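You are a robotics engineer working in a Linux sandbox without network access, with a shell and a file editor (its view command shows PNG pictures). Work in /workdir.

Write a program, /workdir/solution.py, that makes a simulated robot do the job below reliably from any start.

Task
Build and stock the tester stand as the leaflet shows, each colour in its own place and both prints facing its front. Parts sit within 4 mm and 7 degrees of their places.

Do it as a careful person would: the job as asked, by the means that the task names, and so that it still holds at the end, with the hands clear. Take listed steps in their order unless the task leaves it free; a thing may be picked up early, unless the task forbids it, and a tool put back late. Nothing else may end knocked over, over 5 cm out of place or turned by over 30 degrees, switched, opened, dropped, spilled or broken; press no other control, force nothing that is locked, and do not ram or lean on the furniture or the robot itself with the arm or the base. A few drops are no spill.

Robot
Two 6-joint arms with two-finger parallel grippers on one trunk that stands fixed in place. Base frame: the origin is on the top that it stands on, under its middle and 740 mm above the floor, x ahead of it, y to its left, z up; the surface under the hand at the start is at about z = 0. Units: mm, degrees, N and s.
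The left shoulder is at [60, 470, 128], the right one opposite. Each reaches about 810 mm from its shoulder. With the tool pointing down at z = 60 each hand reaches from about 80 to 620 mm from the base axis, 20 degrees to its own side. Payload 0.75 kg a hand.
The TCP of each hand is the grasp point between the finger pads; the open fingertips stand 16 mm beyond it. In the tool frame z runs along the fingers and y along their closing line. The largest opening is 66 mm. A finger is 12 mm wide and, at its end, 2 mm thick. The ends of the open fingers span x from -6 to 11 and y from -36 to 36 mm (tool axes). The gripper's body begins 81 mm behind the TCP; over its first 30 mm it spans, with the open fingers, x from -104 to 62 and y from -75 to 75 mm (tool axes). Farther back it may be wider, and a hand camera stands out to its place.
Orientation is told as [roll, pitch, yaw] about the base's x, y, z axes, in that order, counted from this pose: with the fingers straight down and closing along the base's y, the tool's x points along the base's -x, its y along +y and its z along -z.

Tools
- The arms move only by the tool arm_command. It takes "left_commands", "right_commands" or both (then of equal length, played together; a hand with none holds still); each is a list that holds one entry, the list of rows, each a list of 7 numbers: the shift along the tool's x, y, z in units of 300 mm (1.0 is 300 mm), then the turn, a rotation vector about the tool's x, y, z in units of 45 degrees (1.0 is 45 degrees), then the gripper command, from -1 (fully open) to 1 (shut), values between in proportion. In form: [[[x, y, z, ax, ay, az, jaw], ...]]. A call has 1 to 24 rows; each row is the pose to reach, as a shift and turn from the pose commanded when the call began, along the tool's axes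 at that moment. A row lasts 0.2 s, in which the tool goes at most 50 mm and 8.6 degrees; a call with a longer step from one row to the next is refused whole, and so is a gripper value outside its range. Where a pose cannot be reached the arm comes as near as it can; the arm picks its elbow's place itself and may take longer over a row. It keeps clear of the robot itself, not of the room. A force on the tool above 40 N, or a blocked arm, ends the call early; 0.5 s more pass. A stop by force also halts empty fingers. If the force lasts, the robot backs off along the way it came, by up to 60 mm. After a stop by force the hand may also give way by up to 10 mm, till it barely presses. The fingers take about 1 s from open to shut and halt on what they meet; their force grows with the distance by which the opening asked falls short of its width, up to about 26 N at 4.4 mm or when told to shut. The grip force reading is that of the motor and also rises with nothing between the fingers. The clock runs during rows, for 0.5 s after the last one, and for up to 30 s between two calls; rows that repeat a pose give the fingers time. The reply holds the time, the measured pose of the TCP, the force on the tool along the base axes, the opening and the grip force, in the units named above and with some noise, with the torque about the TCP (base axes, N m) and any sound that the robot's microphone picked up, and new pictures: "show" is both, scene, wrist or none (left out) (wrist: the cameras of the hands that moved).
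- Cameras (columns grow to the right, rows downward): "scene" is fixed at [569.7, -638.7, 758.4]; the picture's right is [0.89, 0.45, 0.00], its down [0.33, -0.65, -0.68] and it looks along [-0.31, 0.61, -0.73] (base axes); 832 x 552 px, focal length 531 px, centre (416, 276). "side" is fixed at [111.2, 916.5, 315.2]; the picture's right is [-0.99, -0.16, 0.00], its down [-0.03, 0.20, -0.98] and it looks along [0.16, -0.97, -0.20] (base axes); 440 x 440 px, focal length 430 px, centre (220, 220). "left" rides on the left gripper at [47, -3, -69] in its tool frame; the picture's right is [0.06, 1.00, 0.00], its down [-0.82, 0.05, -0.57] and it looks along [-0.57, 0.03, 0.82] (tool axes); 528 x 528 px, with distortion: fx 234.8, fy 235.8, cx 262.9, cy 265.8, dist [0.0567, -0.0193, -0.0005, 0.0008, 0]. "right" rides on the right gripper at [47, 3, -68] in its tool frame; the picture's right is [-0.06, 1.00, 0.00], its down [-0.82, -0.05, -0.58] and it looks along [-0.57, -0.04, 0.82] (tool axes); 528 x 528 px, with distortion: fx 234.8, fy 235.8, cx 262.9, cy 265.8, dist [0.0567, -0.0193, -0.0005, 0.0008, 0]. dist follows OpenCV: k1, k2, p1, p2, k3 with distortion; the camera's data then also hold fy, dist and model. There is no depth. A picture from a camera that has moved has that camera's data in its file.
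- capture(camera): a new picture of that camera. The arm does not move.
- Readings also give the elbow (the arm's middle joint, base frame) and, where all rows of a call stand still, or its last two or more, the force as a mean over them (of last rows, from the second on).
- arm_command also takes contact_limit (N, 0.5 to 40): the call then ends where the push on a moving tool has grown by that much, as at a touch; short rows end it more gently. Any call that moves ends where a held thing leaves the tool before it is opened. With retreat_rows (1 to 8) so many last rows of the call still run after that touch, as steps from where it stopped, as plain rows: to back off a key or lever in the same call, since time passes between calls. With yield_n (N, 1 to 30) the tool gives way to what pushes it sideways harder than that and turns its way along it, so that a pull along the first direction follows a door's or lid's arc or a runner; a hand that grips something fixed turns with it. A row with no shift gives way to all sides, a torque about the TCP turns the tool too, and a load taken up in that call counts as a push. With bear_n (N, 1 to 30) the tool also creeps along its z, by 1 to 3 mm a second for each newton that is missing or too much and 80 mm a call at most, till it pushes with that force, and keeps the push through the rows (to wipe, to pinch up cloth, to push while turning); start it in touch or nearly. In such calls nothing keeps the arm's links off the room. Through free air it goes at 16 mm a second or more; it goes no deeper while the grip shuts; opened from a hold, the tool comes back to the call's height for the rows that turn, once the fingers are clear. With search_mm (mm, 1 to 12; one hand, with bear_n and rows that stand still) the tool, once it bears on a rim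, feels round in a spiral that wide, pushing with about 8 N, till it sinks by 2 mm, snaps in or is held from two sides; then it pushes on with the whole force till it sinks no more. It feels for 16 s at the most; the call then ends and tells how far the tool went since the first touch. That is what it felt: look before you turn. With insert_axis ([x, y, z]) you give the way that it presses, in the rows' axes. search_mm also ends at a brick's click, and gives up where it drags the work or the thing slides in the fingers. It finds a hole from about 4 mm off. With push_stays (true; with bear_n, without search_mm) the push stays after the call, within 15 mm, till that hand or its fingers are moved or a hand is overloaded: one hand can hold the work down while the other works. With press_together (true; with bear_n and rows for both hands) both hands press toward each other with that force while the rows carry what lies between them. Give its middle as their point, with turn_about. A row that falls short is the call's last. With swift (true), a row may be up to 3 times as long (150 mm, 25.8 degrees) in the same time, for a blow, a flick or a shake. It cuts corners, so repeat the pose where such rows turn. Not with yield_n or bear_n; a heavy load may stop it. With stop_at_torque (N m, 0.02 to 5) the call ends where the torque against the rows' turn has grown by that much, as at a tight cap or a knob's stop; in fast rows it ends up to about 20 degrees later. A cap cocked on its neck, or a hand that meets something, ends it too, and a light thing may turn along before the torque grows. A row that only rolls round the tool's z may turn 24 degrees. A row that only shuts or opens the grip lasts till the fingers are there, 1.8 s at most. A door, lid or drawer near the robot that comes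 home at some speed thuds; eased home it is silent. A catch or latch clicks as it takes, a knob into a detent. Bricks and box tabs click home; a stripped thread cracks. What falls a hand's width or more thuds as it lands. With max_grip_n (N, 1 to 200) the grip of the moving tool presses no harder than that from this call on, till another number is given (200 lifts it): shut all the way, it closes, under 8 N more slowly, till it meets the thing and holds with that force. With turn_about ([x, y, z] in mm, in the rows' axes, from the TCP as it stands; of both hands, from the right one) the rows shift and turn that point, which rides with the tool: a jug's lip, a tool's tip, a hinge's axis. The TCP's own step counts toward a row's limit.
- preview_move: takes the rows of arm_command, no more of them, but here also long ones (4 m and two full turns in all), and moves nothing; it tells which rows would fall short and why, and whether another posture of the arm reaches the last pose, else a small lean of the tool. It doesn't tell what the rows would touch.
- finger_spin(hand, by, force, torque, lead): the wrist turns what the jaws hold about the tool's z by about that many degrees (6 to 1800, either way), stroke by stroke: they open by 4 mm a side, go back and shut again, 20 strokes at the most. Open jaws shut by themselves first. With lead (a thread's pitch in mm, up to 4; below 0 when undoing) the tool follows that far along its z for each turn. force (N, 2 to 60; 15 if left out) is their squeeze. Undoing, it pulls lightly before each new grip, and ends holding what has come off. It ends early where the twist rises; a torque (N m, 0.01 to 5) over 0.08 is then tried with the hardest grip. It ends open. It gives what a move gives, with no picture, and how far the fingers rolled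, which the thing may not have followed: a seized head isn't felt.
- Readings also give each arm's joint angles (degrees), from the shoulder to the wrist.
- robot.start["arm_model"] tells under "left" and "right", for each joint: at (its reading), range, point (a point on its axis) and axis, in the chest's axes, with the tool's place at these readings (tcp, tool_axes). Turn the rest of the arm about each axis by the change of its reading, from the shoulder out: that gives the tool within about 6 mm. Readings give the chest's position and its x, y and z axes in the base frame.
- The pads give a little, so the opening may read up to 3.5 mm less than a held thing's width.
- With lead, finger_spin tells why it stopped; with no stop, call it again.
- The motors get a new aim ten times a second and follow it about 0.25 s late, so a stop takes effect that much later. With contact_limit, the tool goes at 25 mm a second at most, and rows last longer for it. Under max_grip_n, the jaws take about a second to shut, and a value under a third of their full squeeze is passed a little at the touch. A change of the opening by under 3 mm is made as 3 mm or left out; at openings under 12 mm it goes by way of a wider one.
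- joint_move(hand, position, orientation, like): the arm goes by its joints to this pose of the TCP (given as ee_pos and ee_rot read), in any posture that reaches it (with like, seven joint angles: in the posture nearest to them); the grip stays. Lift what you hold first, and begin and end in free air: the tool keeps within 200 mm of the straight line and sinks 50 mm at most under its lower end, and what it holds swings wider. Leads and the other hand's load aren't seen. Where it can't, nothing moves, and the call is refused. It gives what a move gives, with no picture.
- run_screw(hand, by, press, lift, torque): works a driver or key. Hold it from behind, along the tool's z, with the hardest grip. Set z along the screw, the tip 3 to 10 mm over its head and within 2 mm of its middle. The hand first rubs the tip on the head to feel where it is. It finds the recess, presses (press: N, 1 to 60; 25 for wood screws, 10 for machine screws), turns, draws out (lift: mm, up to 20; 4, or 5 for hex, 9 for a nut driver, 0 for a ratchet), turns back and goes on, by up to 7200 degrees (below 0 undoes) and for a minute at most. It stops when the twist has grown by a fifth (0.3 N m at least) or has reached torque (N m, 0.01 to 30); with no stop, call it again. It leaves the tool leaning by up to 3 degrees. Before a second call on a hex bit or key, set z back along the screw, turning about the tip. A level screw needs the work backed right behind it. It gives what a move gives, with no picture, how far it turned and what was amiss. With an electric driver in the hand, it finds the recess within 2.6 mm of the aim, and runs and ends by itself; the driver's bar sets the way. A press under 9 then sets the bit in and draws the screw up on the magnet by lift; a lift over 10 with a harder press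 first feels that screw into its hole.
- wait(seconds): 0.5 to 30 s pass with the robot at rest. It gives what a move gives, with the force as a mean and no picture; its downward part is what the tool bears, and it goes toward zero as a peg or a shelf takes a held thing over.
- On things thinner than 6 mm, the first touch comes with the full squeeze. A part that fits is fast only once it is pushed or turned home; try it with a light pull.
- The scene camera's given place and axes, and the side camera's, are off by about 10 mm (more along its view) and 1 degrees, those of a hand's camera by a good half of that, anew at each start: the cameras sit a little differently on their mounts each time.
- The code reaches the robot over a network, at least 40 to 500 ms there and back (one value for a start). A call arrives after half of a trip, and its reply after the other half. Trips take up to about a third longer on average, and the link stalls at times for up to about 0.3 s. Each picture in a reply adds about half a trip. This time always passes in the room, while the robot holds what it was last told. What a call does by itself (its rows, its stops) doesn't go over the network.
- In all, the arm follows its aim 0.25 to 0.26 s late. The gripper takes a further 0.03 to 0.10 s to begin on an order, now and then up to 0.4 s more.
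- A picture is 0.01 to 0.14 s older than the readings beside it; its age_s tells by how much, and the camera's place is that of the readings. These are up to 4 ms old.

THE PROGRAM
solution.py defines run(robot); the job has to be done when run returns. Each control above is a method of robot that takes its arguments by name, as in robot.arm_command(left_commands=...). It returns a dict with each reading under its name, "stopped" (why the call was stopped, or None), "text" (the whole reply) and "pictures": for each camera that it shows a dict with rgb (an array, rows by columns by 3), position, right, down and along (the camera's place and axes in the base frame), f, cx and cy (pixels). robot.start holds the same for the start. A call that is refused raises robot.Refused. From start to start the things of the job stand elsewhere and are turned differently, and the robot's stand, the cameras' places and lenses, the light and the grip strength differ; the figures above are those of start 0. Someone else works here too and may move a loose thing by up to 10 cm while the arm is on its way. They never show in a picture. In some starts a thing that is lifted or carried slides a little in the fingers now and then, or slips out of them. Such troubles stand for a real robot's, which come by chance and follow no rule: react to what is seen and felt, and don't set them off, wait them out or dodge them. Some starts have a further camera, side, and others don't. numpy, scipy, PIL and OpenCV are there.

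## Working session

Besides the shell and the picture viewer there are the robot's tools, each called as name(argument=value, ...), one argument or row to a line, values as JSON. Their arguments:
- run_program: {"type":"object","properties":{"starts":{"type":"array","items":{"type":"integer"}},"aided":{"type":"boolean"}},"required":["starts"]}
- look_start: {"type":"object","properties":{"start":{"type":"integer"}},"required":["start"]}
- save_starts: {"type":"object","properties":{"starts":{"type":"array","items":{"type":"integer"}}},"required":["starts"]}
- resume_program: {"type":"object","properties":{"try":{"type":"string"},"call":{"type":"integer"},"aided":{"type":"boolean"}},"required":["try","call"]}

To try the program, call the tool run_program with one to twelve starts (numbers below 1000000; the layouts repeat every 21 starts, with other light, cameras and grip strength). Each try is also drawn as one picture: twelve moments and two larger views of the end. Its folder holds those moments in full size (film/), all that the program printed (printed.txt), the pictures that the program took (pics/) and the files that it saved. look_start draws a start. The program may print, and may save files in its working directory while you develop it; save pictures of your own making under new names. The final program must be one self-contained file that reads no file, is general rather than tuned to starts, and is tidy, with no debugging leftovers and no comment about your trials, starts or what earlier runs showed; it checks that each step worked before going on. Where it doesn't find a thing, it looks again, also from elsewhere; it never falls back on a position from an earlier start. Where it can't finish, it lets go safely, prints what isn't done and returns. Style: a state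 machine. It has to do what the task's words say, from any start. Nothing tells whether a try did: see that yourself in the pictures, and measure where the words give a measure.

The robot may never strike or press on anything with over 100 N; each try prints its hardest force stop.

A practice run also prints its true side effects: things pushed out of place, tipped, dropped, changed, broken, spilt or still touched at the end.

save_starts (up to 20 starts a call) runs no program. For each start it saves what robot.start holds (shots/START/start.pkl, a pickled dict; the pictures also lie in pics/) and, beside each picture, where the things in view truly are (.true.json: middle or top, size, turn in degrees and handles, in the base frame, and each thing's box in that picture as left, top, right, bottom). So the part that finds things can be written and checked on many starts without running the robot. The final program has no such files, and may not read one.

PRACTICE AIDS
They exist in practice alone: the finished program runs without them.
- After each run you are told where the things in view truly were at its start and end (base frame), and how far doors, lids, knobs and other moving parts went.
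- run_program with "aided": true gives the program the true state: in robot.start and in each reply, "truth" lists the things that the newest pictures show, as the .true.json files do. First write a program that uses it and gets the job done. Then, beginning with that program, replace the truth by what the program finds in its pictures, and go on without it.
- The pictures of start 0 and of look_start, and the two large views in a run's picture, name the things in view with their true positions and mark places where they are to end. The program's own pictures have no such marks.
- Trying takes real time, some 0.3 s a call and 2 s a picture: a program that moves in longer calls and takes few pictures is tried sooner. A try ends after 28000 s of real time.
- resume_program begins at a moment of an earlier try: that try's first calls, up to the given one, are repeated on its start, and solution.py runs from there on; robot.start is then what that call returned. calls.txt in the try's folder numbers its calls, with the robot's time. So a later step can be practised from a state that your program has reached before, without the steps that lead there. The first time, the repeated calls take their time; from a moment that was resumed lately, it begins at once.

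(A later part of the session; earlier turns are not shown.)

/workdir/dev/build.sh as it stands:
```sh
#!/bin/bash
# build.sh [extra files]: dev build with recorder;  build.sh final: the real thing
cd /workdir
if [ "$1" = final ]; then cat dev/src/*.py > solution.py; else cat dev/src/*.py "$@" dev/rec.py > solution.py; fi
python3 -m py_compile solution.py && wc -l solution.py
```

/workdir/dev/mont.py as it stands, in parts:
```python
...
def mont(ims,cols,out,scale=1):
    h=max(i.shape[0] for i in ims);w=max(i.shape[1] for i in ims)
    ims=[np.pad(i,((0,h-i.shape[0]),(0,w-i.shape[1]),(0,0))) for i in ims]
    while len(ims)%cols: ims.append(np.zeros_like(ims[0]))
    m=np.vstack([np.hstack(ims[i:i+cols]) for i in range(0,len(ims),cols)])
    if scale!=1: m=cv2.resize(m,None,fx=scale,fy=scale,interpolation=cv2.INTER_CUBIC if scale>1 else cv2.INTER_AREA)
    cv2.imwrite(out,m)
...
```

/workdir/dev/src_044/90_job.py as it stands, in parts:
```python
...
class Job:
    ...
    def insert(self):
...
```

run_program(
  starts=[196,197,198,199,200,201,202,203,204,205,206,207],
)

```text
start 196: the program ran to its end; ended at 1239 s after 503 calls; force stops 0; side effects: none; picture: runs/044_start196/film.png
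truly, at the start (base frame, mm): tester plinth middle [237.0, 27.0, 11.0], turned 119.0 degrees; side panel middle [266.0, 340.0, 38.0], turned -90.0 degrees; side panel middle [266.0, 260.0, 38.0], turned -90.0 degrees; header card middle [431.0, 300.0, 72.0], turned -90.0 degrees; front strip middle [356.0, 300.0, 22.0], turned -90.0 degrees; lipstick deck middle [451.0, -195.0, 17.0], turned -90.0 degrees; beige lipstick middle [317.0, -391.0, 37.0], turned 50.0 degrees; pink lipstick middle [198.0, -280.0, 37.0], turned -10.0 degrees; orange lipstick middle [222.0, -170.0, 37.0], turned 59.0 degrees; red lipstick middle [395.0, -78.0, 37.0], turned 105.0 degrees; purple lipstick middle [194.0, -228.0, 37.0], turned 94.0 degrees; brown lipstick middle [281.0, -282.0, 37.0], turned 97.0 degrees; green balm pot middle [295.0, -225.0, 14.0], turned -38.0 degrees; yellow balm pot middle [109.0, -246.0, 14.0], turned -104.0 degrees; blue balm pot middle [524.0, -304.0, 14.0], turned 12.0 degrees; wooden rest middle [451.0, -195.0, 7.0], turned -90.0 degrees
truly, at the end (base frame, mm): tester plinth middle [237.0, 29.0, 11.0], turned 119.0 degrees; side panel middle [171.0, 111.0, 40.0], turned -61.0 degrees; side panel middle [272.0, -71.0, 40.0], turned -61.0 degrees; header card middle [181.0, -3.0, 74.0], turned 119.0 degrees; front strip middle [296.0, 62.0, 30.0], turned 119.0 degrees; lipstick deck middle [221.0, 20.0, 65.0], turned -61.0 degrees; beige lipstick middle [259.0, -47.0, 54.0], turned 119.0 degrees; pink lipstick middle [244.0, -20.0, 54.0], turned -61.0 degrees; orange lipstick middle [229.0, 7.0, 54.0], turned 29.0 degrees; red lipstick middle [214.0, 35.0, 54.0], turned 29.0 degrees; purple lipstick middle [199.0, 62.0, 54.0], turned 29.0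 degrees; brown lipstick middle [184.0, 88.0, 54.0], turned -151.0 degrees; green balm pot middle [302.0, -12.0, 30.0], turned 20.0 degrees; yellow balm pot middle [270.0, 47.0, 30.0], turned -72.0 degrees; blue balm pot middle [236.0, 106.0, 30.0], turned -122.0 degrees; round overcap middle [256.0, 577.0, 15.0], turned -90.0 degrees
approach: the blue balm pot is not where it was
The tester stand is built and stocked.

start 197: the program ran to its end; ended at 1122 s after 511 calls; force stops 0; side effects: none; picture: runs/044_start197/film.png
truly, at the start (base frame, mm): tester plinth middle [360.0, -19.0, 11.0], turned -13.0 degrees; side panel middle [266.0, 240.0, 38.0], turned -90.0 degrees; side panel middle [266.0, 160.0, 38.0], turned -90.0 degrees; header card middle [431.0, 200.0, 72.0], turned -90.0 degrees; front strip middle [356.0, 200.0, 22.0], turned -90.0 degrees; lipstick deck middle [451.0, -295.0, 17.0], turned -90.0 degrees; beige lipstick middle [288.0, -309.0, 37.0], turned 93.0 degrees; pink lipstick middle [154.0, -132.0, 37.0], turned 80.0 degrees; orange lipstick middle [533.0, -313.0, 37.0], turned 81.0 degrees; red lipstick middle [141.0, -259.0, 37.0], turned 66.0 degrees; purple lipstick middle [329.0, -379.0, 37.0], turned 140.0 degrees; brown lipstick middle [283.0, -150.0, 37.0], turned 56.0 degrees; green balm pot middle [459.0, -485.0, 14.0], turned -5.0 degrees; yellow balm pot middle [180.0, -360.0, 14.0], turned 3.0 degrees; blue balm pot middle [344.0, -218.0, 14.0], turned 144.0 degrees; gold pump middle [409.0, 560.0, 51.0], turned -90.0 degrees
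truly, at the end (base frame, mm): tester plinth middle [363.0, -13.0, 11.0], turned -13.0 degrees; side panel middle [266.0, 28.0, 40.0], turned -13.0 degrees; side panel middle [468.0, -19.0, 40.0], turned -13.0 degrees; header card middle [378.0, 49.0, 74.0], turned -13.0 degrees; front strip middle [348.0, -80.0, 30.0], turned -13.0 degrees; lipstick deck middle [367.0, 5.0, 65.0], turned -13.0 degrees; beige lipstick middle [292.0, 22.0, 54.0], turned 167.0 degrees; pink lipstick middle [322.0, 15.0, 54.0], turned 77.0 degrees; orange lipstick middle [352.0, 8.0, 54.0], turned 77.0 degrees; red lipstick middle [382.0, 1.0, 54.0], turned -13.0 degrees; purple lipstick middle [411.0, -6.0, 54.0], turned -14.0 degrees; brown lipstick middle [442.0, -13.0, 54.0], turned 75.0 degrees; green balm pot middle [288.0, -34.0, 30.0], turned 73.0 degrees; yellow balm pot middle [355.0, -50.0, 30.0], turned -159.0 degrees; blue balm pot middle [421.0, -65.0, 30.0], turned -35.0 degrees; gold pump middle [361.0, 560.0, 51.0], turned -90.0 degrees
The tester stand is built and stocked.

start 198: the program ran to its end; ended at 1102 s after 478 calls; force stops 0; side effects: none; picture: runs/044_start198/film.png
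truly, at the start (base frame, mm): tester plinth middle [221.0, 67.0, 11.0], turned 16.0 degrees; side panel middle [166.0, 340.0, 38.0], turned -90.0 degrees; side panel middle [166.0, 260.0, 38.0], turned -90.0 degrees; header card middle [331.0, 300.0, 72.0], turned -90.0 degrees; front strip middle [256.0, 300.0, 22.0], turned -90.0 degrees; lipstick deck middle [365.0, -192.0, 17.0], turned -85.0 degrees; beige lipstick middle [205.0, -274.0, 37.0], turned -5.0 degrees; pink lipstick middle [0.0, -270.0, 37.0], turned 155.0 degrees; orange lipstick middle [384.0, -344.0, 37.0], turned -16.0 degrees; red lipstick middle [394.0, 49.0, 37.0], turned -32.0 degrees; purple lipstick middle [263.0, -298.0, 37.0], turned -108.0 degrees; brown lipstick middle [64.0, -101.0, 37.0], turned 166.0 degrees; green balm pot middle [202.0, -412.0, 14.0], turned 109.0 degrees; yellow balm pot middle [132.0, -163.0, 14.0], turned -40.0 degrees; blue balm pot middle [36.0, -196.0, 14.0], turned -80.0 degrees; wooden rest middle [365.0, -192.0, 7.0], turned -85.0 degrees
truly, at the end (base frame, mm): tester plinth middle [221.0, 69.0, 11.0], turned 16.0 degrees; side panel middle [316.0, 114.0, 40.0], turned -164.0 degrees; side panel middle [116.0, 57.0, 40.0], turned 16.0 degrees; header card middle [205.0, 128.0, 74.0], turned 16.0 degrees; front strip middle [240.0, 3.0, 30.0], turned 16.0 degrees; lipstick deck middle [217.0, 86.0, 65.0], turned -164.0 degrees; beige lipstick middle [141.0, 65.0, 54.0], turned -164.0 degrees; pink lipstick middle [172.0, 74.0, 54.0], turned -74.0 degrees; orange lipstick middle [201.0, 82.0, 54.0], turned -164.0 degrees; red lipstick middle [231.0, 89.0, 54.0], turned 16.0 degrees; purple lipstick middle [262.0, 99.0, 54.0], turned 106.0 degrees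; brown lipstick middle [291.0, 108.0, 54.0], turned 16.0 degrees; green balm pot middle [166.0, 14.0, 30.0], turned 5.0 degrees; yellow balm pot middle [231.0, 33.0, 30.0], turned 36.0 degrees; blue balm pot middle [297.0, 51.0, 30.0], turned -79.0 degrees; round overcap middle [268.0, 582.0, 15.0], turned -90.0 degrees
The tester stand is built and stocked.

start 199: the program ran to its end; ended at 1106 s after 486 calls; force stops 0; side effects: none; picture: runs/044_start199/film.png
truly, at the start (base frame, mm): tester plinth middle [320.0, 59.0, 11.0], turned -91.0 degrees; side panel middle [266.0, 340.0, 38.0], turned -90.0 degrees; side panel middle [266.0, 260.0, 38.0], turned -90.0 degrees; header card middle [431.0, 300.0, 72.0], turned -90.0 degrees; front strip middle [356.0, 300.0, 22.0], turned -90.0 degrees; lipstick deck middle [451.0, -193.0, 17.0], turned -80.0 degrees; beige lipstick middle [319.0, -158.0, 37.0], turned -42.0 degrees; pink lipstick middle [149.0, -163.0, 37.0], turned -39.0 degrees; orange lipstick middle [439.0, -34.0, 37.0], turned -50.0 degrees; red lipstick middle [230.0, -158.0, 37.0], turned 22.0 degrees; purple lipstick middle [156.0, -218.0, 37.0], turned -13.0 degrees; brown lipstick middle [314.0, -100.0, 37.0], turned 74.0 degrees; green balm pot middle [350.0, -235.0, 14.0], turned 16.0 degrees; yellow balm pot middle [269.0, -297.0, 14.0], turned 131.0 degrees; blue balm pot middle [486.0, -375.0, 14.0], turned 146.0 degrees; wooden rest middle [451.0, -193.0, 7.0], turned -80.0 degrees
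truly, at the end (base frame, mm): tester plinth middle [320.0, 59.0, 11.0], turned -90.0 degrees; side panel middle [339.0, 163.0, 40.0], turned -90.0 degrees; side panel middle [337.0, -45.0, 40.0], turned 90.0 degrees; header card middle [384.0, 59.0, 74.0], turned -91.0 degrees; front strip middle [252.0, 60.0, 30.0], turned -90.0 degrees; lipstick deck middle [339.0, 59.0, 65.0], turned -90.0 degrees; beige lipstick middle [339.0, 137.0, 54.0], turned -91.0 degrees; pink lipstick middle [339.0, 106.0, 54.0], turned -1.0 degrees; orange lipstick middle [339.0, 74.0, 54.0], turned -90.0 degrees; red lipstick middle [339.0, 44.0, 54.0], turned -90.0 degrees; purple lipstick middle [338.0, 13.0, 54.0], turned 0.0 degrees; brown lipstick middle [338.0, -17.0, 54.0], turned -1.0 degrees; green balm pot middle [282.0, 128.0, 30.0], turned -135.0 degrees; yellow balm pot middle [282.0, 59.0, 30.0], turned 76.0 degrees; blue balm pot middle [282.0, -9.0, 30.0], turned -124.0 degrees; round overcap middle [256.0, 577.0, 15.0], turned -90.0 degrees
The tester stand is built and stocked.

start 200: the program ran to its end; ended at 1269 s after 487 calls; force stops 0; side effects: none; picture: runs/044_start200/film.png
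truly, at the start (base frame, mm): tester plinth middle [271.0, 98.0, 11.0], turned -4.0 degrees; side panel middle [166.0, 340.0, 38.0], turned -90.0 degrees; side panel middle [166.0, 260.0, 38.0], turned -90.0 degrees; header card middle [331.0, 300.0, 72.0], turned -90.0 degrees; front strip middle [256.0, 300.0, 22.0], turned -90.0 degrees; lipstick deck middle [357.0, -201.0, 17.0], turned -88.0 degrees; beige lipstick middle [63.0, -103.0, 37.0], turned 139.0 degrees; pink lipstick middle [201.0, -348.0, 37.0], turned 129.0 degrees; orange lipstick middle [309.0, -42.0, 37.0], turned 156.0 degrees; red lipstick middle [224.0, -15.0, 37.0], turned 20.0 degrees; purple lipstick middle [251.0, -344.0, 37.0], turned -174.0 degrees; brown lipstick middle [163.0, -236.0, 37.0], turned -75.0 degrees; green balm pot middle [176.0, -182.0, 14.0], turned -96.0 degrees; yellow balm pot middle [-21.0, -240.0, 14.0], turned 53.0 degrees; blue balm pot middle [148.0, -301.0, 14.0], turned -80.0 degrees; wooden rest middle [357.0, -201.0, 7.0], turned -88.0 degrees
truly, at the end (base frame, mm): tester plinth middle [272.0, 97.0, 11.0], turned -4.0 degrees; side panel middle [170.0, 121.0, 40.0], turned -4.0 degrees; side panel middle [377.0, 109.0, 40.0], turned -3.0 degrees; header card middle [277.0, 161.0, 74.0], turned -4.0 degrees; front strip middle [269.0, 29.0, 30.0], turned -4.0 degrees; lipstick deck middle [273.0, 115.0, 65.0], turned 177.0 degrees; beige lipstick middle [196.0, 120.0, 54.0], turned 176.0 degrees; pink lipstick middle [227.0, 118.0, 54.0], turned 177.0 degrees; orange lipstick middle [258.0, 115.0, 54.0], turned 87.0 degrees; red lipstick middle [289.0, 114.0, 54.0], turned -3.0 degrees; purple lipstick middle [320.0, 113.0, 54.0], turned -3.0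 degrees; brown lipstick middle [351.0, 111.0, 54.0], turned 176.0 degrees; green balm pot middle [202.0, 64.0, 30.0], turned -116.0 degrees; yellow balm pot middle [270.0, 60.0, 30.0], turned 34.0 degrees; blue balm pot middle [338.0, 56.0, 30.0], turned 81.0 degrees; round overcap middle [268.0, 582.0, 15.0], turned -90.0 degrees
The tester stand is built and stocked.

start 201: the program ran to its end; ended at 1155 s after 479 calls; force stops 0; side effects: none; picture: runs/044_start201/film.png
truly, at the start (base frame, mm): tester plinth middle [257.0, 34.0, 11.0], turned 14.0 degrees; side panel middle [266.0, 340.0, 38.0], turned -90.0 degrees; side panel middle [266.0, 260.0, 38.0], turned -90.0 degrees; header card middle [431.0, 300.0, 72.0], turned -90.0 degrees; front strip middle [356.0, 300.0, 22.0], turned -90.0 degrees; lipstick deck middle [466.0, -206.0, 17.0], turned -90.0 degrees; beige lipstick middle [510.0, -375.0, 37.0], turned 20.0 degrees; pink lipstick middle [366.0, -156.0, 37.0], turned -55.0 degrees; orange lipstick middle [249.0, -197.0, 37.0], turned 44.0 degrees; red lipstick middle [336.0, 190.0, 37.0], turned 150.0 degrees; purple lipstick middle [293.0, -230.0, 37.0], turned 50.0 degrees; brown lipstick middle [139.0, -116.0, 37.0], turned 44.0 degrees; green balm pot middle [473.0, 15.0, 14.0], turned 57.0 degrees; yellow balm pot middle [108.0, -240.0, 14.0], turned -72.0 degrees; blue balm pot middle [309.0, -378.0, 14.0], turned 137.0 degrees; wooden rest middle [466.0, -206.0, 7.0], turned -90.0 degrees
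truly, at the end (base frame, mm): tester plinth middle [258.0, 36.0, 11.0], turned 14.0 degrees; side panel middle [153.0, 28.0, 40.0], turned -166.0 degrees; side panel middle [355.0, 79.0, 40.0], turned 14.0 degrees; header card middle [243.0, 98.0, 74.0], turned 14.0 degrees; front strip middle [275.0, -30.0, 30.0], turned 14.0 degrees; lipstick deck middle [254.0, 54.0, 65.0], turned 14.0 degrees; beige lipstick middle [179.0, 36.0, 54.0], turned -166.0 degrees; pink lipstick middle [209.0, 44.0, 54.0], turned 14.0 degrees; orange lipstick middle [239.0, 51.0, 54.0], turned 14.0 degrees; red lipstick middle [269.0, 58.0, 54.0], turned 104.0 degrees; purple lipstick middle [300.0, 66.0, 54.0], turned 14.0 degrees; brown lipstick middle [329.0, 72.0, 54.0], turned 104.0 degrees; green balm pot middle [202.0, -17.0, 30.0], turned 101.0 degrees; yellow balm pot middle [268.0, 0.0, 30.0], turned 47.0 degrees; blue balm pot middle [334.0, 17.0, 30.0], turned -29.0 degrees; round overcap middle [256.0, 577.0, 15.0], turned -90.0 degrees
The tester stand is built and stocked.

start 202: the program ran to its end; ended at 1161 s after 510 calls; force stops 0; side effects: none; picture: runs/044_start202/film.png
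truly, at the start (base frame, mm): tester plinth middle [313.0, 9.0, 11.0], turned -90.0 degrees; side panel middle [266.0, 340.0, 38.0], turned -90.0 degrees; side panel middle [266.0, 260.0, 38.0], turned -90.0 degrees; header card middle [431.0, 300.0, 72.0], turned -90.0 degrees; front strip middle [356.0, 300.0, 22.0], turned -90.0 degrees; lipstick deck middle [468.0, -201.0, 17.0], turned -90.0 degrees; beige lipstick middle [391.0, -243.0, 37.0], turned -150.0 degrees; pink lipstick middle [450.0, -39.0, 37.0], turned 8.0 degrees; orange lipstick middle [169.0, -207.0, 37.0], turned -124.0 degrees; red lipstick middle [291.0, -309.0, 37.0], turned -67.0 degrees; purple lipstick middle [94.0, 30.0, 37.0], turned -50.0 degrees; brown lipstick middle [165.0, -2.0, 37.0], turned -144.0 degrees; green balm pot middle [404.0, -369.0, 14.0], turned 130.0 degrees; yellow balm pot middle [141.0, -315.0, 14.0], turned 53.0 degrees; blue balm pot middle [325.0, -412.0, 14.0], turned 26.0 degrees; wooden rest middle [468.0, -201.0, 7.0], turned -90.0 degrees
truly, at the end (base frame, mm): tester plinth middle [314.0, 10.0, 11.0], turned -89.0 degrees; side panel middle [331.0, 114.0, 40.0], turned -89.0 degrees; side panel middle [334.0, -94.0, 40.0], turned 91.0 degrees; header card middle [378.0, 11.0, 74.0], turned -89.0 degrees; front strip middle [246.0, 8.0, 30.0], turned -89.0 degrees; lipstick deck middle [333.0, 11.0, 65.0], turned 91.0 degrees; beige lipstick middle [331.0, 88.0, 54.0], turned -89.0 degrees; pink lipstick middle [332.0, 57.0, 54.0], turned 90.0 degrees; orange lipstick middle [333.0, 26.0, 54.0], turned -89.0 degrees; red lipstick middle [333.0, -5.0, 54.0], turned 91.0 degrees; purple lipstick middle [334.0, -36.0, 54.0], turned -179.0 degrees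; brown lipstick middle [334.0, -66.0, 54.0], turned 91.0 degrees; green balm pot middle [275.0, 77.0, 30.0], turned 117.0 degrees; yellow balm pot middle [276.0, 10.0, 30.0], turned 146.0 degrees; blue balm pot middle [278.0, -58.0, 30.0], turned 102.0 degrees; round overcap middle [256.0, 577.0, 15.0], turned -90.0 degrees
The tester stand is built and stocked.

start 203: the program ran to its end; ended at 1310 s after 538 calls; force stops 0; side effects: none; picture: runs/044_start203/film.png
truly, at the start (base frame, mm): tester plinth middle [213.0, 106.0, 11.0], turned 179.0 degrees; side panel middle [166.0, 340.0, 38.0], turned -90.0 degrees; side panel middle [166.0, 260.0, 38.0], turned -90.0 degrees; header card middle [331.0, 300.0, 72.0], turned -90.0 degrees; front strip middle [256.0, 300.0, 22.0], turned -90.0 degrees; lipstick deck middle [339.0, -198.0, 17.0], turned -85.0 degrees; beige lipstick middle [237.0, -258.0, 37.0], turned 17.0 degrees; pink lipstick middle [230.0, -23.0, 37.0], turned 39.0 degrees; orange lipstick middle [189.0, -75.0, 37.0], turned -77.0 degrees; red lipstick middle [114.0, -70.0, 37.0], turned 47.0 degrees; purple lipstick middle [320.0, -8.0, 37.0], turned 21.0 degrees; brown lipstick middle [438.0, -204.0, 37.0], turned 135.0 degrees; green balm pot middle [390.0, 60.0, 14.0], turned -162.0 degrees; yellow balm pot middle [303.0, -383.0, 14.0], turned 166.0 degrees; blue balm pot middle [198.0, -314.0, 14.0], turned 152.0 degrees; leaflet middle [532.0, 38.0, 133.0], turned -91.0 degrees
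truly, at the end (base frame, mm): tester plinth middle [214.0, 109.0, 11.0], turned 180.0 degrees; side panel middle [110.0, 92.0, 40.0], turned 180.0 degrees; side panel middle [318.0, 90.0, 40.0], turned -1.0 degrees; header card middle [213.0, 45.0, 74.0], turned 180.0 degrees; front strip middle [215.0, 177.0, 30.0], turned 180.0 degrees; lipstick deck middle [214.0, 91.0, 65.0], turned 0.0 degrees; beige lipstick middle [292.0, 91.0, 54.0], turned 179.0 degrees; pink lipstick middle [261.0, 90.0, 54.0], turned 180.0 degrees; orange lipstick middle [229.0, 91.0, 54.0], turned -91.0 degrees; red lipstick middle [199.0, 90.0, 54.0], turned -90.0 degrees; purple lipstick middle [168.0, 92.0, 54.0], turned -90.0 degrees; brown lipstick middle [137.0, 92.0, 54.0], turned -90.0 degrees; green balm pot middle [282.0, 146.0, 30.0], turned -43.0 degrees; yellow balm pot middle [215.0, 146.0, 30.0], turned 56.0 degrees; blue balm pot middle [146.0, 147.0, 30.0], turned 139.0 degrees; round overcap middle [268.0, 582.0, 15.0], turned -90.0 degrees
approach: the blue balm pot is not where it was
The tester stand is built and stocked.

start 204: the program ran to its end; ended at 816 s after 348 calls; force stops 0; side effects: none; picture: runs/044_start204/film.png
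truly, at the start (base frame, mm): tester plinth middle [182.0, -24.0, 11.0], turned -70.0 degrees; side panel middle [216.0, 290.0, 38.0], turned -90.0 degrees; side panel middle [216.0, 210.0, 38.0], turned -90.0 degrees; header card middle [381.0, 250.0, 72.0], turned -90.0 degrees; front strip middle [306.0, 250.0, 22.0], turned -90.0 degrees; lipstick deck middle [382.0, -248.0, 17.0], turned -85.0 degrees; beige lipstick middle [97.0, -238.0, 37.0], turned -55.0 degrees; pink lipstick middle [524.0, -337.0, 37.0], turned 80.0 degrees; orange lipstick middle [403.0, -74.0, 37.0], turned 117.0 degrees; red lipstick middle [388.0, 39.0, 37.0], turned 129.0 degrees; purple lipstick middle [244.0, -228.0, 37.0], turned -89.0 degrees; brown lipstick middle [311.0, -235.0, 37.0], turned 5.0 degrees; green balm pot middle [343.0, -55.0, 14.0], turned 65.0 degrees; yellow balm pot middle [312.0, -413.0, 14.0], turned 66.0 degrees; blue balm pot middle [162.0, -238.0, 14.0], turned 56.0 degrees; leaflet middle [572.0, -20.0, 133.0], turned -88.0 degrees
truly, at the end (base frame, mm): tester plinth middle [187.0, -32.0, 11.0], turned -69.0 degrees; side panel middle [216.0, 290.0, 38.0], turned -90.0 degrees; side panel middle [77.0, -139.0, 34.0], turned 111.0 degrees; header card middle [381.0, 250.0, 72.0], turned -90.0 degrees; front strip middle [306.0, 250.0, 22.0], turned -90.0 degrees; lipstick deck middle [382.0, -248.0, 17.0], turned -85.0 degrees; beige lipstick middle [97.0, -238.0, 37.0], turned -55.0 degrees; pink lipstick middle [524.0, -337.0, 37.0], turned 80.0 degrees; orange lipstick middle [403.0, -74.0, 37.0], turned 117.0 degrees; red lipstick middle [388.0, 39.0, 37.0], turned 129.0 degrees; purple lipstick middle [244.0, -228.0, 37.0], turned -89.0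 degrees; brown lipstick middle [311.0, -235.0, 37.0], turned 5.0 degrees; green balm pot middle [343.0, -55.0, 14.0], turned 65.0 degrees; yellow balm pot middle [312.0, -413.0, 14.0], turned 66.0 degrees; blue balm pot middle [162.0, -238.0, 14.0], turned 56.0 degrees; round overcap middle [262.0, 531.0, 15.0], turned -90.0 degrees
insert: the first side panel has stopped 14 mm above its seat
verify: the first side panel is not to be seen in its seat
insert: the first side panel has stopped 16 mm above its seat
insert: the first side panel has stopped 15 mm above its seat
insert: the first side panel has stopped 14 mm above its seat
insert: the first side panel has stopped 16 mm above its seat
insert: the first side panel has stopped 16 mm above its seat
insert: the first side panel has stopped 17 mm above its seat
insert: the first side panel has stopped 17 mm above its seat
insert: the first side panel has stopped 17 mm above its seat
insert: the first side panel has stopped 17 mm above its seat
Not done: first side panel, second side panel, lipstick deck, beige lipstick, pink lipstick, orange lipstick, red lipstick, purple lipstick, brown lipstick, green balm pot, yellow balm pot, blue balm pot, header card, front strip.

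start 205: the program ran to its end; ended at 1160 s after 465 calls; force stops 0; side effects: none; picture: runs/044_start205/film.png
truly, at the start (base frame, mm): tester plinth middle [288.0, 5.0, 11.0], turned -87.0 degrees; side panel middle [266.0, 290.0, 38.0], turned -90.0 degrees; side panel middle [266.0, 210.0, 38.0], turned -90.0 degrees; header card middle [431.0, 250.0, 72.0], turned -90.0 degrees; front strip middle [356.0, 250.0, 22.0], turned -90.0 degrees; lipstick deck middle [428.0, -225.0, 17.0], turned -94.0 degrees; beige lipstick middle [195.0, -323.0, 37.0], turned 148.0 degrees; pink lipstick middle [267.0, -282.0, 37.0], turned 91.0 degrees; orange lipstick middle [299.0, -339.0, 37.0], turned 54.0 degrees; red lipstick middle [443.0, -74.0, 37.0], turned -167.0 degrees; purple lipstick middle [229.0, -220.0, 37.0], turned -161.0 degrees; brown lipstick middle [583.0, -262.0, 37.0], turned 78.0 degrees; green balm pot middle [243.0, -162.0, 14.0], turned 106.0 degrees; yellow balm pot middle [460.0, -410.0, 14.0], turned 24.0 degrees; blue balm pot middle [304.0, -201.0, 14.0], turned -177.0 degrees; wooden rest middle [428.0, -225.0, 7.0], turned -94.0 degrees
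truly, at the end (base frame, mm): tester plinth middle [288.0, 6.0, 11.0], turned -86.0 degrees; side panel middle [299.0, 111.0, 40.0], turned -86.0 degrees; side panel middle [313.0, -97.0, 40.0], turned 94.0 degrees; header card middle [352.0, 9.0, 74.0], turned -87.0 degrees; front strip middle [220.0, 2.0, 30.0], turned -86.0 degrees; lipstick deck middle [306.0, 7.0, 65.0], turned -87.0 degrees; beige lipstick middle [301.0, 84.0, 54.0], turned -176.0 degrees; pink lipstick middle [304.0, 54.0, 54.0], turned 3.0 degrees; orange lipstick middle [306.0, 23.0, 54.0], turned 93.0 degrees; red lipstick middle [308.0, -8.0, 54.0], turned 94.0 degrees; purple lipstick middle [309.0, -40.0, 54.0], turned -176.0 degrees; brown lipstick middle [310.0, -71.0, 54.0], turned -87.0 degrees; green balm pot middle [246.0, 71.0, 30.0], turned 34.0 degrees; yellow balm pot middle [250.0, 4.0, 30.0], turned 117.0 degrees; blue balm pot middle [254.0, -64.0, 30.0], turned -145.0 degrees; round overcap middle [256.0, 527.0, 15.0], turned -90.0 degrees
The tester stand is built and stocked.

start 206: the program ran to its end; ended at 1220 s after 527 calls; force stops 0; side effects: none; picture: runs/044_start206/film.png
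truly, at the start (base frame, mm): tester plinth middle [292.0, 41.0, 11.0], turned -92.0 degrees; side panel middle [266.0, 340.0, 38.0], turned -90.0 degrees; side panel middle [266.0, 260.0, 38.0], turned -90.0 degrees; header card middle [431.0, 300.0, 72.0], turned -90.0 degrees; front strip middle [356.0, 300.0, 22.0], turned -90.0 degrees; lipstick deck middle [460.0, -141.0, 17.0], turned -95.0 degrees; beige lipstick middle [388.0, -257.0, 37.0], turned -119.0 degrees; pink lipstick middle [434.0, -316.0, 37.0], turned -148.0 degrees; orange lipstick middle [277.0, -286.0, 37.0], turned 58.0 degrees; red lipstick middle [362.0, -192.0, 37.0], turned -91.0 degrees; purple lipstick middle [108.0, -96.0, 37.0], turned 150.0 degrees; brown lipstick middle [106.0, -52.0, 37.0], turned 118.0 degrees; green balm pot middle [120.0, -288.0, 14.0], turned -41.0 degrees; yellow balm pot middle [291.0, -166.0, 14.0], turned 42.0 degrees; blue balm pot middle [259.0, -349.0, 14.0], turned 34.0 degrees; leaflet middle [621.0, 41.0, 133.0], turned -91.0 degrees
truly, at the end (base frame, mm): tester plinth middle [293.0, 40.0, 11.0], turned -92.0 degrees; side panel middle [315.0, 144.0, 40.0], turned -92.0 degrees; side panel middle [307.0, -64.0, 40.0], turned 88.0 degrees; header card middle [359.0, 37.0, 74.0], turned -92.0 degrees; front strip middle [225.0, 42.0, 30.0], turned -92.0 degrees; lipstick deck middle [311.0, 39.0, 65.0], turned 88.0 degrees; beige lipstick middle [314.0, 117.0, 54.0], turned 88.0 degrees; pink lipstick middle [312.0, 86.0, 54.0], turned -92.0 degrees; orange lipstick middle [312.0, 55.0, 54.0], turned 178.0 degrees; red lipstick middle [310.0, 24.0, 54.0], turned 87.0 degrees; purple lipstick middle [309.0, -7.0, 54.0], turned 177.0 degrees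; brown lipstick middle [308.0, -37.0, 54.0], turned -92.0 degrees; green balm pot middle [258.0, 110.0, 30.0], turned 32.0 degrees; yellow balm pot middle [255.0, 42.0, 30.0], turned 86.0 degrees; blue balm pot middle [252.0, -26.0, 30.0], turned 91.0 degrees; round overcap middle [256.0, 577.0, 15.0], turned -90.0 degrees
The tester stand is built and stocked.

start 207: the program ran to its end; ended at 1361 s after 546 calls; force stops 0; side effects: none; picture: runs/044_start207/film.png
truly, at the start (base frame, mm): tester plinth middle [311.0, 40.0, 11.0], turned -90.0 degrees; side panel middle [266.0, 340.0, 38.0], turned -90.0 degrees; side panel middle [266.0, 260.0, 38.0], turned -90.0 degrees; header card middle [431.0, 300.0, 72.0], turned -90.0 degrees; front strip middle [356.0, 300.0, 22.0], turned -90.0 degrees; lipstick deck middle [443.0, -190.0, 17.0], turned -94.0 degrees; beige lipstick middle [202.0, -73.0, 37.0], turned 81.0 degrees; pink lipstick middle [244.0, -309.0, 37.0], turned -147.0 degrees; orange lipstick middle [199.0, 16.0, 37.0], turned -112.0 degrees; red lipstick middle [404.0, -369.0, 37.0], turned 66.0 degrees; purple lipstick middle [467.0, -13.0, 37.0], turned 46.0 degrees; brown lipstick middle [465.0, 146.0, 37.0], turned -47.0 degrees; green balm pot middle [537.0, -259.0, 14.0], turned 48.0 degrees; yellow balm pot middle [183.0, -302.0, 14.0], turned -16.0 degrees; blue balm pot middle [141.0, -103.0, 14.0], turned 44.0 degrees; wooden rest middle [443.0, -190.0, 7.0], turned -94.0 degrees
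truly, at the end (base frame, mm): tester plinth middle [311.0, 41.0, 11.0], turned -90.0 degrees; side panel middle [329.0, 145.0, 40.0], turned -90.0 degrees; side panel middle [328.0, -63.0, 40.0], turned 90.0 degrees; header card middle [375.0, 41.0, 74.0], turned -90.0 degrees; front strip middle [243.0, 41.0, 30.0], turned -90.0 degrees; lipstick deck middle [328.0, 41.0, 65.0], turned 89.0 degrees; beige lipstick middle [329.0, 119.0, 54.0], turned 89.0 degrees; pink lipstick middle [329.0, 88.0, 54.0], turned -91.0 degrees; orange lipstick middle [329.0, 56.0, 54.0], turned -91.0 degrees; red lipstick middle [328.0, 26.0, 54.0], turned -90.0 degrees; purple lipstick middle [328.0, -5.0, 54.0], turned 89.0 degrees; brown lipstick middle [328.0, -37.0, 54.0], turned 179.0 degrees; green balm pot middle [274.0, 109.0, 30.0], turned 48.0 degrees; yellow balm pot middle [273.0, 42.0, 30.0], turned 18.0 degrees; blue balm pot middle [273.0, -26.0, 30.0], turned 28.0 degrees; round overcap middle [256.0, 577.0, 15.0], turned -90.0 degrees
verify: the front strip does not sit right
verify: the front strip does not sit right
The tester stand is built and stocked.
```

View /workdir/runs/044_start204/film.png

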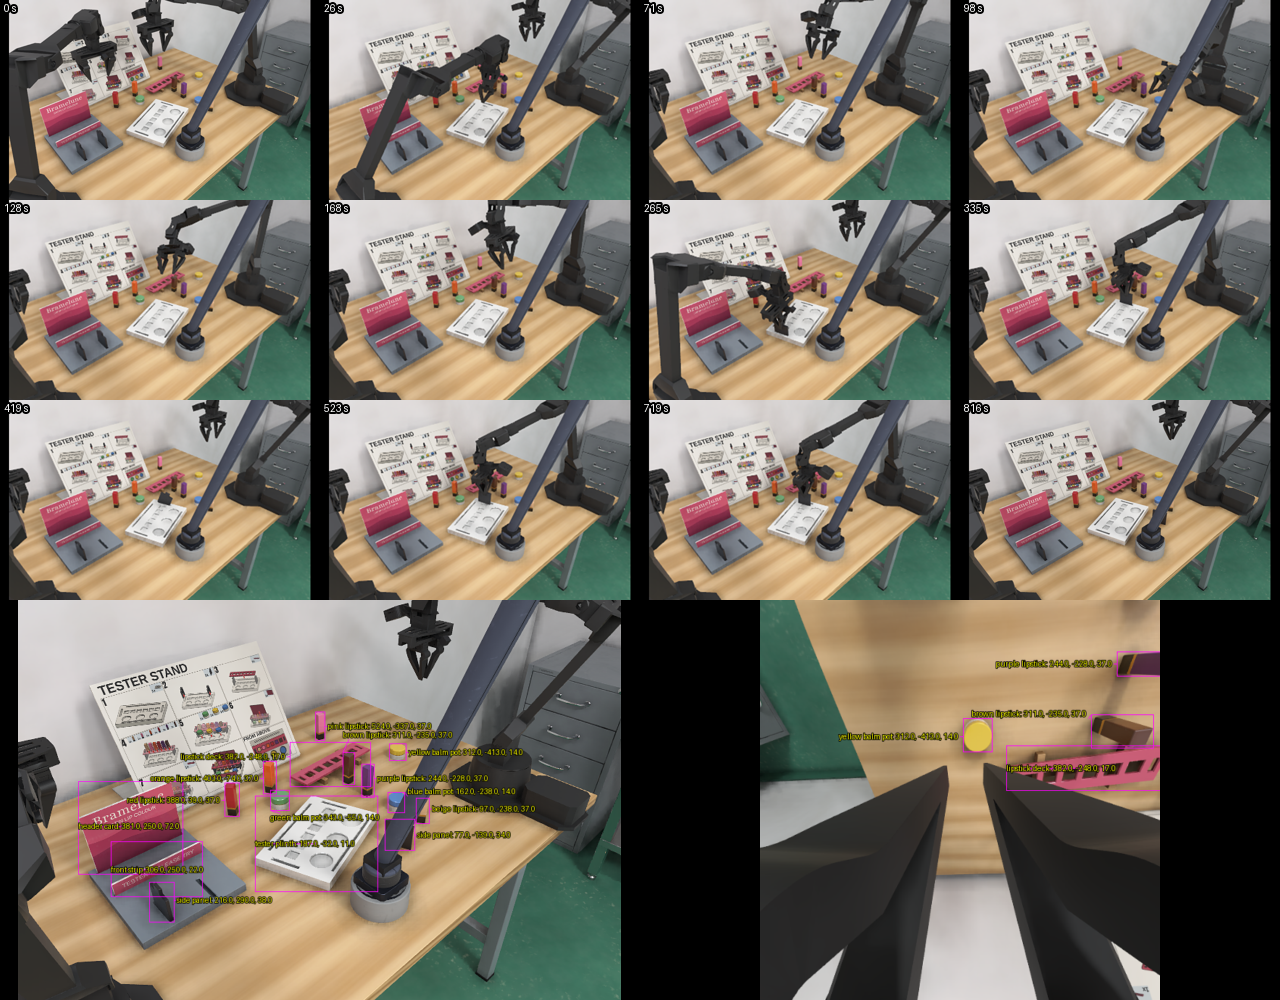

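```bash
cd /workdir && ls runs/044_start204/pics | grep png | tr '\n' ' '; cat dev/mont.py; sed -n 120,283p dev/src/80_transfer.py
```

```text
000_left.png 000_right.png 000_scene.png 000_side.png 006_left.png 009_left.png 011_left.png 014_left.png 017_left.png 020_left.png 023_left.png 026_left.png 029_left.png 035_right.png 039_right.png 043_right.png 046_right.png 050_right.png 053_right.png 056_right.png 059_right.png 061_right.png 064_right.png 066_right.png 069_right.png 071_right.png 073_right.png 076_right.png 078_right.png 081_right.png 083_right.png 087_left.png 089_left.png 091_left.png 094_left.png 097_left.png 099_left.png 101_left.png 106_left.png 109_left.png 127_left.png 132_right.png 135_right.png 141_right.png 147_right.png 150_right.png 162_right.png 165_right.png 183_right.png 185_right.png 189_right.png 192_left.png 194_left.png 198_right.png 201_right.png 205_right.png 208_right.png 210_right.png 212_right.png 216_right.png 218_right.png 221_right.png 225_right.png 227_right.png 231_right.png 234_right.png 247_right.png 250_right.png 267_right.png 271_right.png 281_right.png 284_right.png 294_right.png 297_right.png 313_right.png 316_right.png 328_right.png 332_right.png 346_right.png 350_right.png 361_right.png 365_right.png import sys,cv2,numpy as np
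def mont(ims,cols,out,scale=1):
    h=max(i.shape[0] for i in ims);w=max(i.shape[1] for i in ims)
    ims=[np.pad(i,((0,h-i.shape[0]),(0,w-i.shape[1]),(0,0))) for i in ims]
    while len(ims)%cols: ims.append(np.zeros_like(ims[0]))
    m=np.vstack([np.hstack(ims[i:i+cols]) for i in range(0,len(ims),cols)])
    if scale!=1: m=cv2.resize(m,None,fx=scale,fy=scale,interpolation=cv2.INTER_CUBIC if scale>1 else cv2.INTER_AREA)
    cv2.imwrite(out,m)
if __name__=='__main__':
    cols=int(sys.argv[1]);sc=float(sys.argv[2])
    ims=[]
    for f in sys.argv[3:]:
        im=cv2.imread(f); cv2.putText(im,f.split('/')[-1][:-4],(3,14),0,0.5,(0,255,255),1); ims.append(im)
    mont(ims,cols,'/workdir/v/a.png',sc)
    least = best.cost + 30 * (part.kind in (LIPSTICK, POT) and part.place[2, 2] < 0.5)
    for stop, goal, penalty in halfway_stops(cell, part) if least > 14 else ():
        first = best_transfer(cell, part, part.place, stop) if penalty < least else Transfer()
        if first.cost + penalty < least:
            cost = first.cost + penalty + best_transfer(cell, part, first.goal, goal).cost
            if cost < least:
                best, least = first, cost
    return best


# ---------------------------------------------------------------- putting a part in

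def slid_grip(view, arm, has_touched):
    """The grip after what the picture shows of how the part has slid, or pivoted, between the pads."""
    match = find_in_hand(view, arm, has_touched)
    # A pot's glossy lid stands out but faintly against the fingers.
    if match.clarity < CLEAR - 0.15 * (arm.held.kind is POT):
        return arm.grip
    change = untwist(arm.grip @ match.place)
    is_plain = norm(change[3:]) > 3 * DEG or (has_touched and norm(change[:2]) > 2.5)
    shares = np.full(6, 1.0 if is_plain else arm.held.kind.sway(apply(arm.grip, CAMERA)))
    shares[2] = abs(change[2]) > 2.5
    return inv(twist(shares * change)) @ arm.grip


def measured_grip(view, arm):
    """The grip on a part that was taken up from where it had fallen, and may sit between the pads in any way."""
    mount, pads = arm.mount(), arm.grip @ shift(*PINCH)
    covariance = moved(spread((3, 0.3, 3), (2, 6, 2)), pads) + moved(spread(0.15, 0.1), arm.grip @ mount)
    steps = list(itertools.product((0, -5, 5), (0, -5, 5), (0, -10, 10)))
    grips = [pads @ shift(x, 0, z) @ turn(y=pivot) @ shift(*-PINCH) for x, z, pivot in steps]
    matches = [match_edges(view, mount, arm.held.edges, inv(grip), covariance, (6, 4, 3, 2)) for grip in grips]
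    best = max(zip(matches, steps), key=lambda pair: pair[0].clarity - 0.002 * norm(pair[1]))[0]
    return inv(best.place) if best.clarity > CLEAR else arm.grip


def set_down(arm, goal):
    """Lowers the hand from above this pose till the held part, or a fingertip beside it, bears on the table."""
    goal = shift(z=max(0, 1 - apply(goal, hand_skin(arm.width)[:, :3])[:, 2].min())) @ goal
    arm.glide(shift(z=8) @ goal)
    arm.settle(shift(z=8) @ goal, PINCH, (3, 3, 2), 1.0, 3)
    arm.touch_down(goal)


def leave_on_table(cell, arm):
    """Leaves a part that the hand still holds on a free spot of the table."""
    if not arm.holds():
        arm.held = None
        return
    part, tool = arm.held, arm.tool()
    points = apply(arm.held_place(), part.kind.skin)
    foot = np.r_[points[:, :2].mean(0), points[:, 2].min()]
    hovers = cell.free(arm, np.array([shift(*spot[:3, 3] - foot + 25 * UP) @ tool
                                      for spot in free_spots(cell, part, foot)]), 5)
    if len(hovers):
        cell.travel(arm, arm.joints(hovers[0]))
        set_down(arm, shift(z=-25) @ hovers[0])
    place, arm.held = arm.held_place(), None
    part.place = levelled(place) if place[2, 2] > 0.99 else place
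    arm.set_opening(min(arm.width + 10, Arm.OPEN))
    arm.glide(arm.tool() @ shift(z=-STAND_OFF), is_free=False)


def leading_corner(arm):
    """The end at which a held card goes in first, and that corner of it in the tool's frame."""
    side = 1 if arm.grip[0, 3] > 0 else -1
    return side, apply(inv(arm.grip), (side * arm.held.kind.solids[0].half[0], 0, 0))


def card_pose(arm, goal, overshoot, rise=Card.RISE):
    """The held card's pose with its leading corner so far beyond its place and its other end so much higher."""
    side = leading_corner(arm)[0]
    return goal @ shift(x=side * overshoot) @ arm.held.kind.cocked(side, rise)


def hook_in(arm, goal, mouth):
    """Dips a corner of the held card into its slot, draws it against the slot's end and levels the card there."""
    corner, level = leading_corner(arm)[1], arm.held.kind.depth - 7

    def left():
        return apply(inv(goal) @ arm.tool(), corner)[2] - level

    arm.lower_by_shoulder(corner, left())
    for sway in (1.5, 2.5, 3.5):
        if left() > 3.5:
            wiggle = np.array([shift(z=level - 1) @ mouth @ shift(y=y) @ arm.grip for y in (sway, -sway, 0)])
            arm.follow(arm.joints(wiggle), rest=2, is_free=False)
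    if left() > 3.5:
        raise Setback("the %s has not found its slot" % arm.held.name)
    for overshoot, rise in ((3.0, Card.RISE), (2.0, 0)):
        arm.glide(shift(z=level) @ card_pose(arm, goal, overshoot, rise) @ arm.grip, 2, rest=2, is_free=False)


def sink(arm, goal, mouth):
    """Pushes the held part gently down into its place. Returns how far it has stayed above the bottom.

    The goal is its pose at the bottom; the mouth is the same pose as the opening at the top has it.
    """
    kind = arm.held.kind
    reach = max(kind.solids[0].half[:2])

    def offset():
        return untwist(inv(goal) @ arm.held_place())

    if isinstance(kind, Card):
        hook_in(arm, goal, mouth)
        mouth = card_pose(arm, goal, 2.0, 0)
    else:
        arm.lower_by_shoulder(inv(arm.grip)[:3, 3], offset()[2] - max(kind.depth - 6.5, 0))
    stalls, before = 0, np.inf
    for _ in range(30):
        left = offset()[2]
        stalls = stalls + 1 if before - left < 1.5 else 0
        has_entered, before = left < kind.depth - 3.5, left
        if stalls > (0 if left < 2.2 else 4 if has_entered else 3):
            break
        line = twist(np.clip((left - 5) / (kind.depth - 5), 0, 1) * untwist(inv(goal) @ mouth))
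        if has_entered and stalls:
            line = shift(*np.clip(0.5 * (offset()[:2] - line[:2, 3]), -1, 1)) @ line
        push = min(9, max(5, left + 3.5)) + 1.5 * stalls if has_entered else 6
        target = shift(z=left - push) @ goal @ line
        if stalls:
            radius = 0.5 + 0.5 * stalls
            swing = 0 if kind is POT else min(radius / reach / DEG, 1.5)
            wiggle = [planar(radius * np.cos(angle), radius * np.sin(angle), swing * np.sin(1.5 * angle))
                      for angle in np.arange(1, 7) * np.pi / 3 + stalls]
            arm.follow(arm.joints(target @ np.array(wiggle + [np.eye(4)]) @ arm.grip), rest=1, is_free=False)
        else:
            arm.glide(target @ arm.grip, 5, rest=1, is_free=False)
    return offset()[2]


def find_seated(view, part, place, occluders):
    """Fits a part that should sit at this place, but may have stayed above it, wholly or with one end."""
    matches = [match_edges(view, view.camera, part.edges, place @ offset, covariance, (5, 3, 2, 2), occluders)
               for offset, covariance in part.kind.seatings()]
    return max(matches, key=lambda match: match.clarity - 0.008 * abs(match.place[2, 3] - place[2, 3]))


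def shows_cap(view, lipstick, place, occluders):
    """Whether the lipstick's colour shows there; the deck's holes and its neighbours have edges much like its own."""
    tints, valid = view.tints_at(apply(place, block(12, 12, 54, 71).surface(3)), occluders)
    references = np.array([LIPSTICK_TINTS[lipstick.colour], DECK_TINT, PAPER_TINT, SHADE_TINT])
    return (tint_distance(tints[valid, None], references).argmin(1) == 0).sum() > 0.15 * valid.sum()


def seat_match(cell, view, part, socket):
    """The part's pose in the socket's frame as the view shows it; None if it does not show it clearly."""
    plinth = cell.track_plinth(view)
    if plinth is None or not part.kind.is_telling(apply(inv(plinth @ socket), view.camera[:3, 3])):
        return None
    occluders = cell.occluders((part,), with_plinth=False) + [PLINTH_BLOCK.at(plinth @ shift(z=-3))]
    match = find_seated(view, part, plinth @ socket, occluders)
    if match.clarity < CLEAR or match.count < 16:
        return None
    if part.kind is LIPSTICK and not shows_cap(view, part, match.place, occluders):
        return None
    match.place = inv(plinth @ socket) @ match.place
    return match


def sits_right(match):
    miss = np.full(6, np.inf) if match is None else untwist(match.place)
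    return norm(miss[:2]) < 3.5 and abs(miss[2]) < 3.2 and norm(miss[3:]) < 5.5 * DEG
```

```bash
cd /workdir && P=runs/044_start204/pics; python3 dev/mont.py 4 0.62 $P/127_left.png $P/135_right.png $P/141_right.png $P/147_right.png $P/150_right.png $P/162_right.png $P/165_right.png $P/183_right.png $P/185_right.png $P/189_right.png $P/192_left.png $P/194_left.png $P/198_right.png $P/221_right.png $P/227_right.png $P/234_right.png
```

```text
(no output)
```

View /workdir/v/a.png

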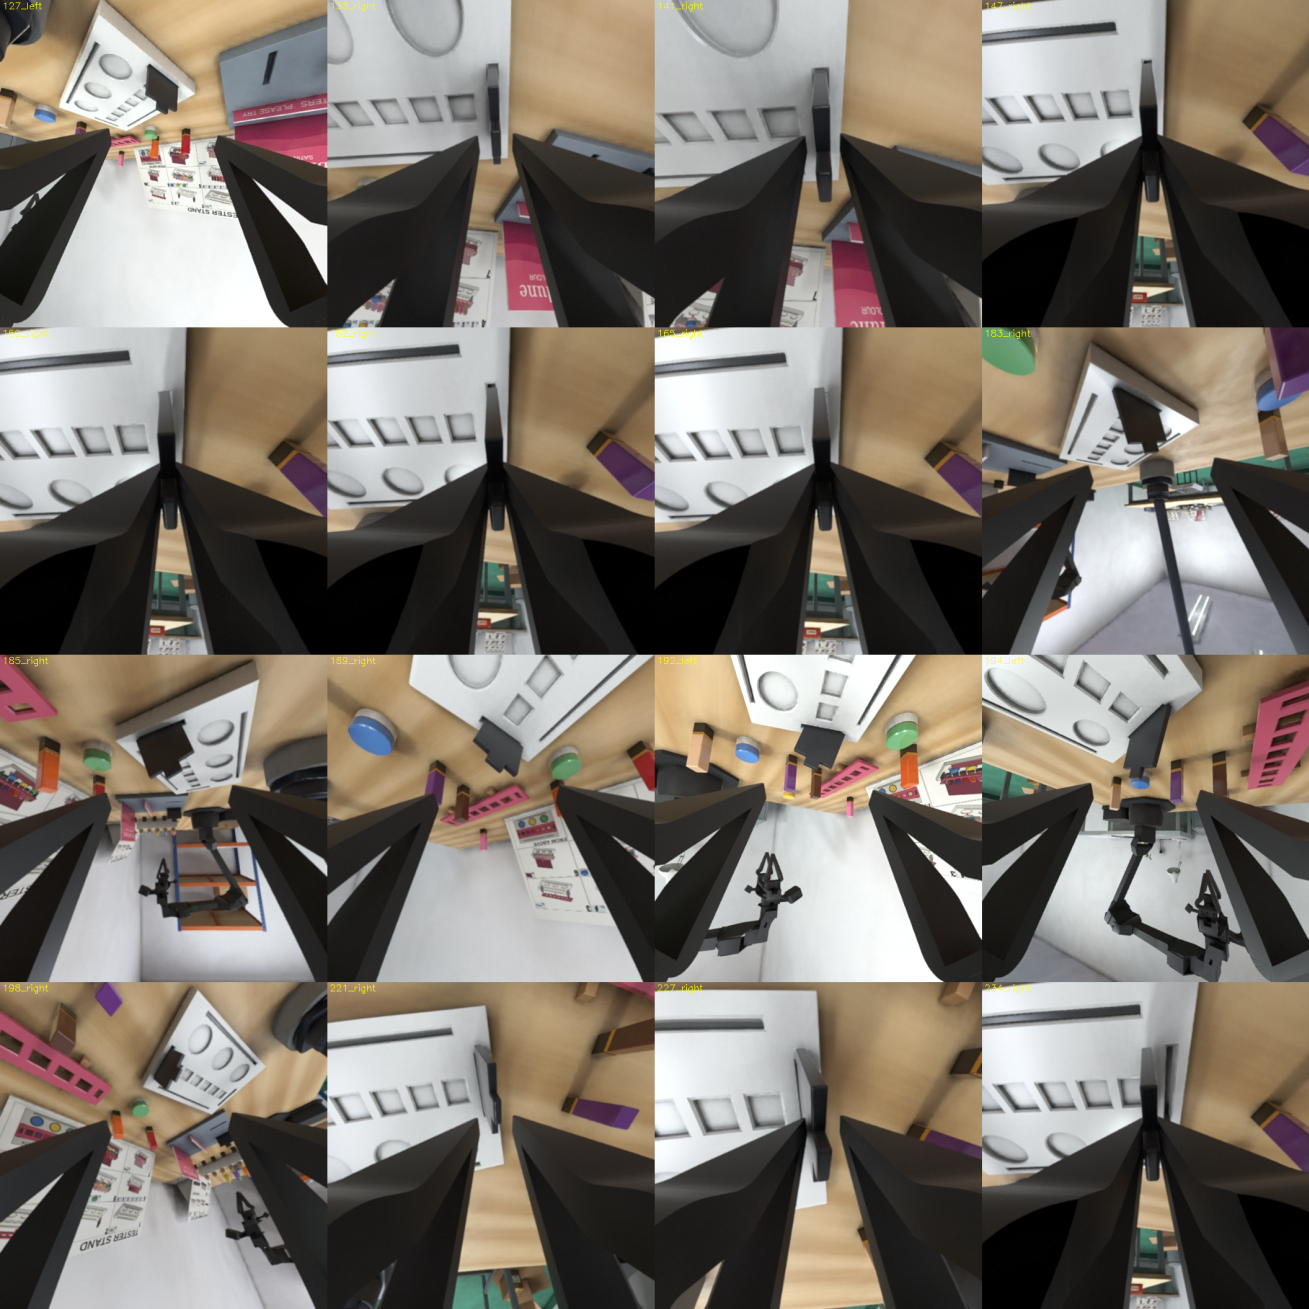

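```bash
cd /workdir && python3 - <<'E'
import cv2,sys
sys.path.insert(0,'dev')
from mont import mont
P='runs/044_start204/pics/'
ims=[]
for n in (147,150,162,165,231,234,247,250,267,271,281,284):
    im=cv2.imread(P+'%03d_right.png'%n)[20:280,130:390];im=cv2.resize(im,None,fx=1.25,fy=1.25,interpolation=cv2.INTER_CUBIC);cv2.putText(im,str(n),(3,14),0,0.5,(0,0,255),1);ims.append(im)
mont(ims,4,'v/a.png')
E
dev/build.sh dev/spy.py
```

```text
2791 solution.py
```

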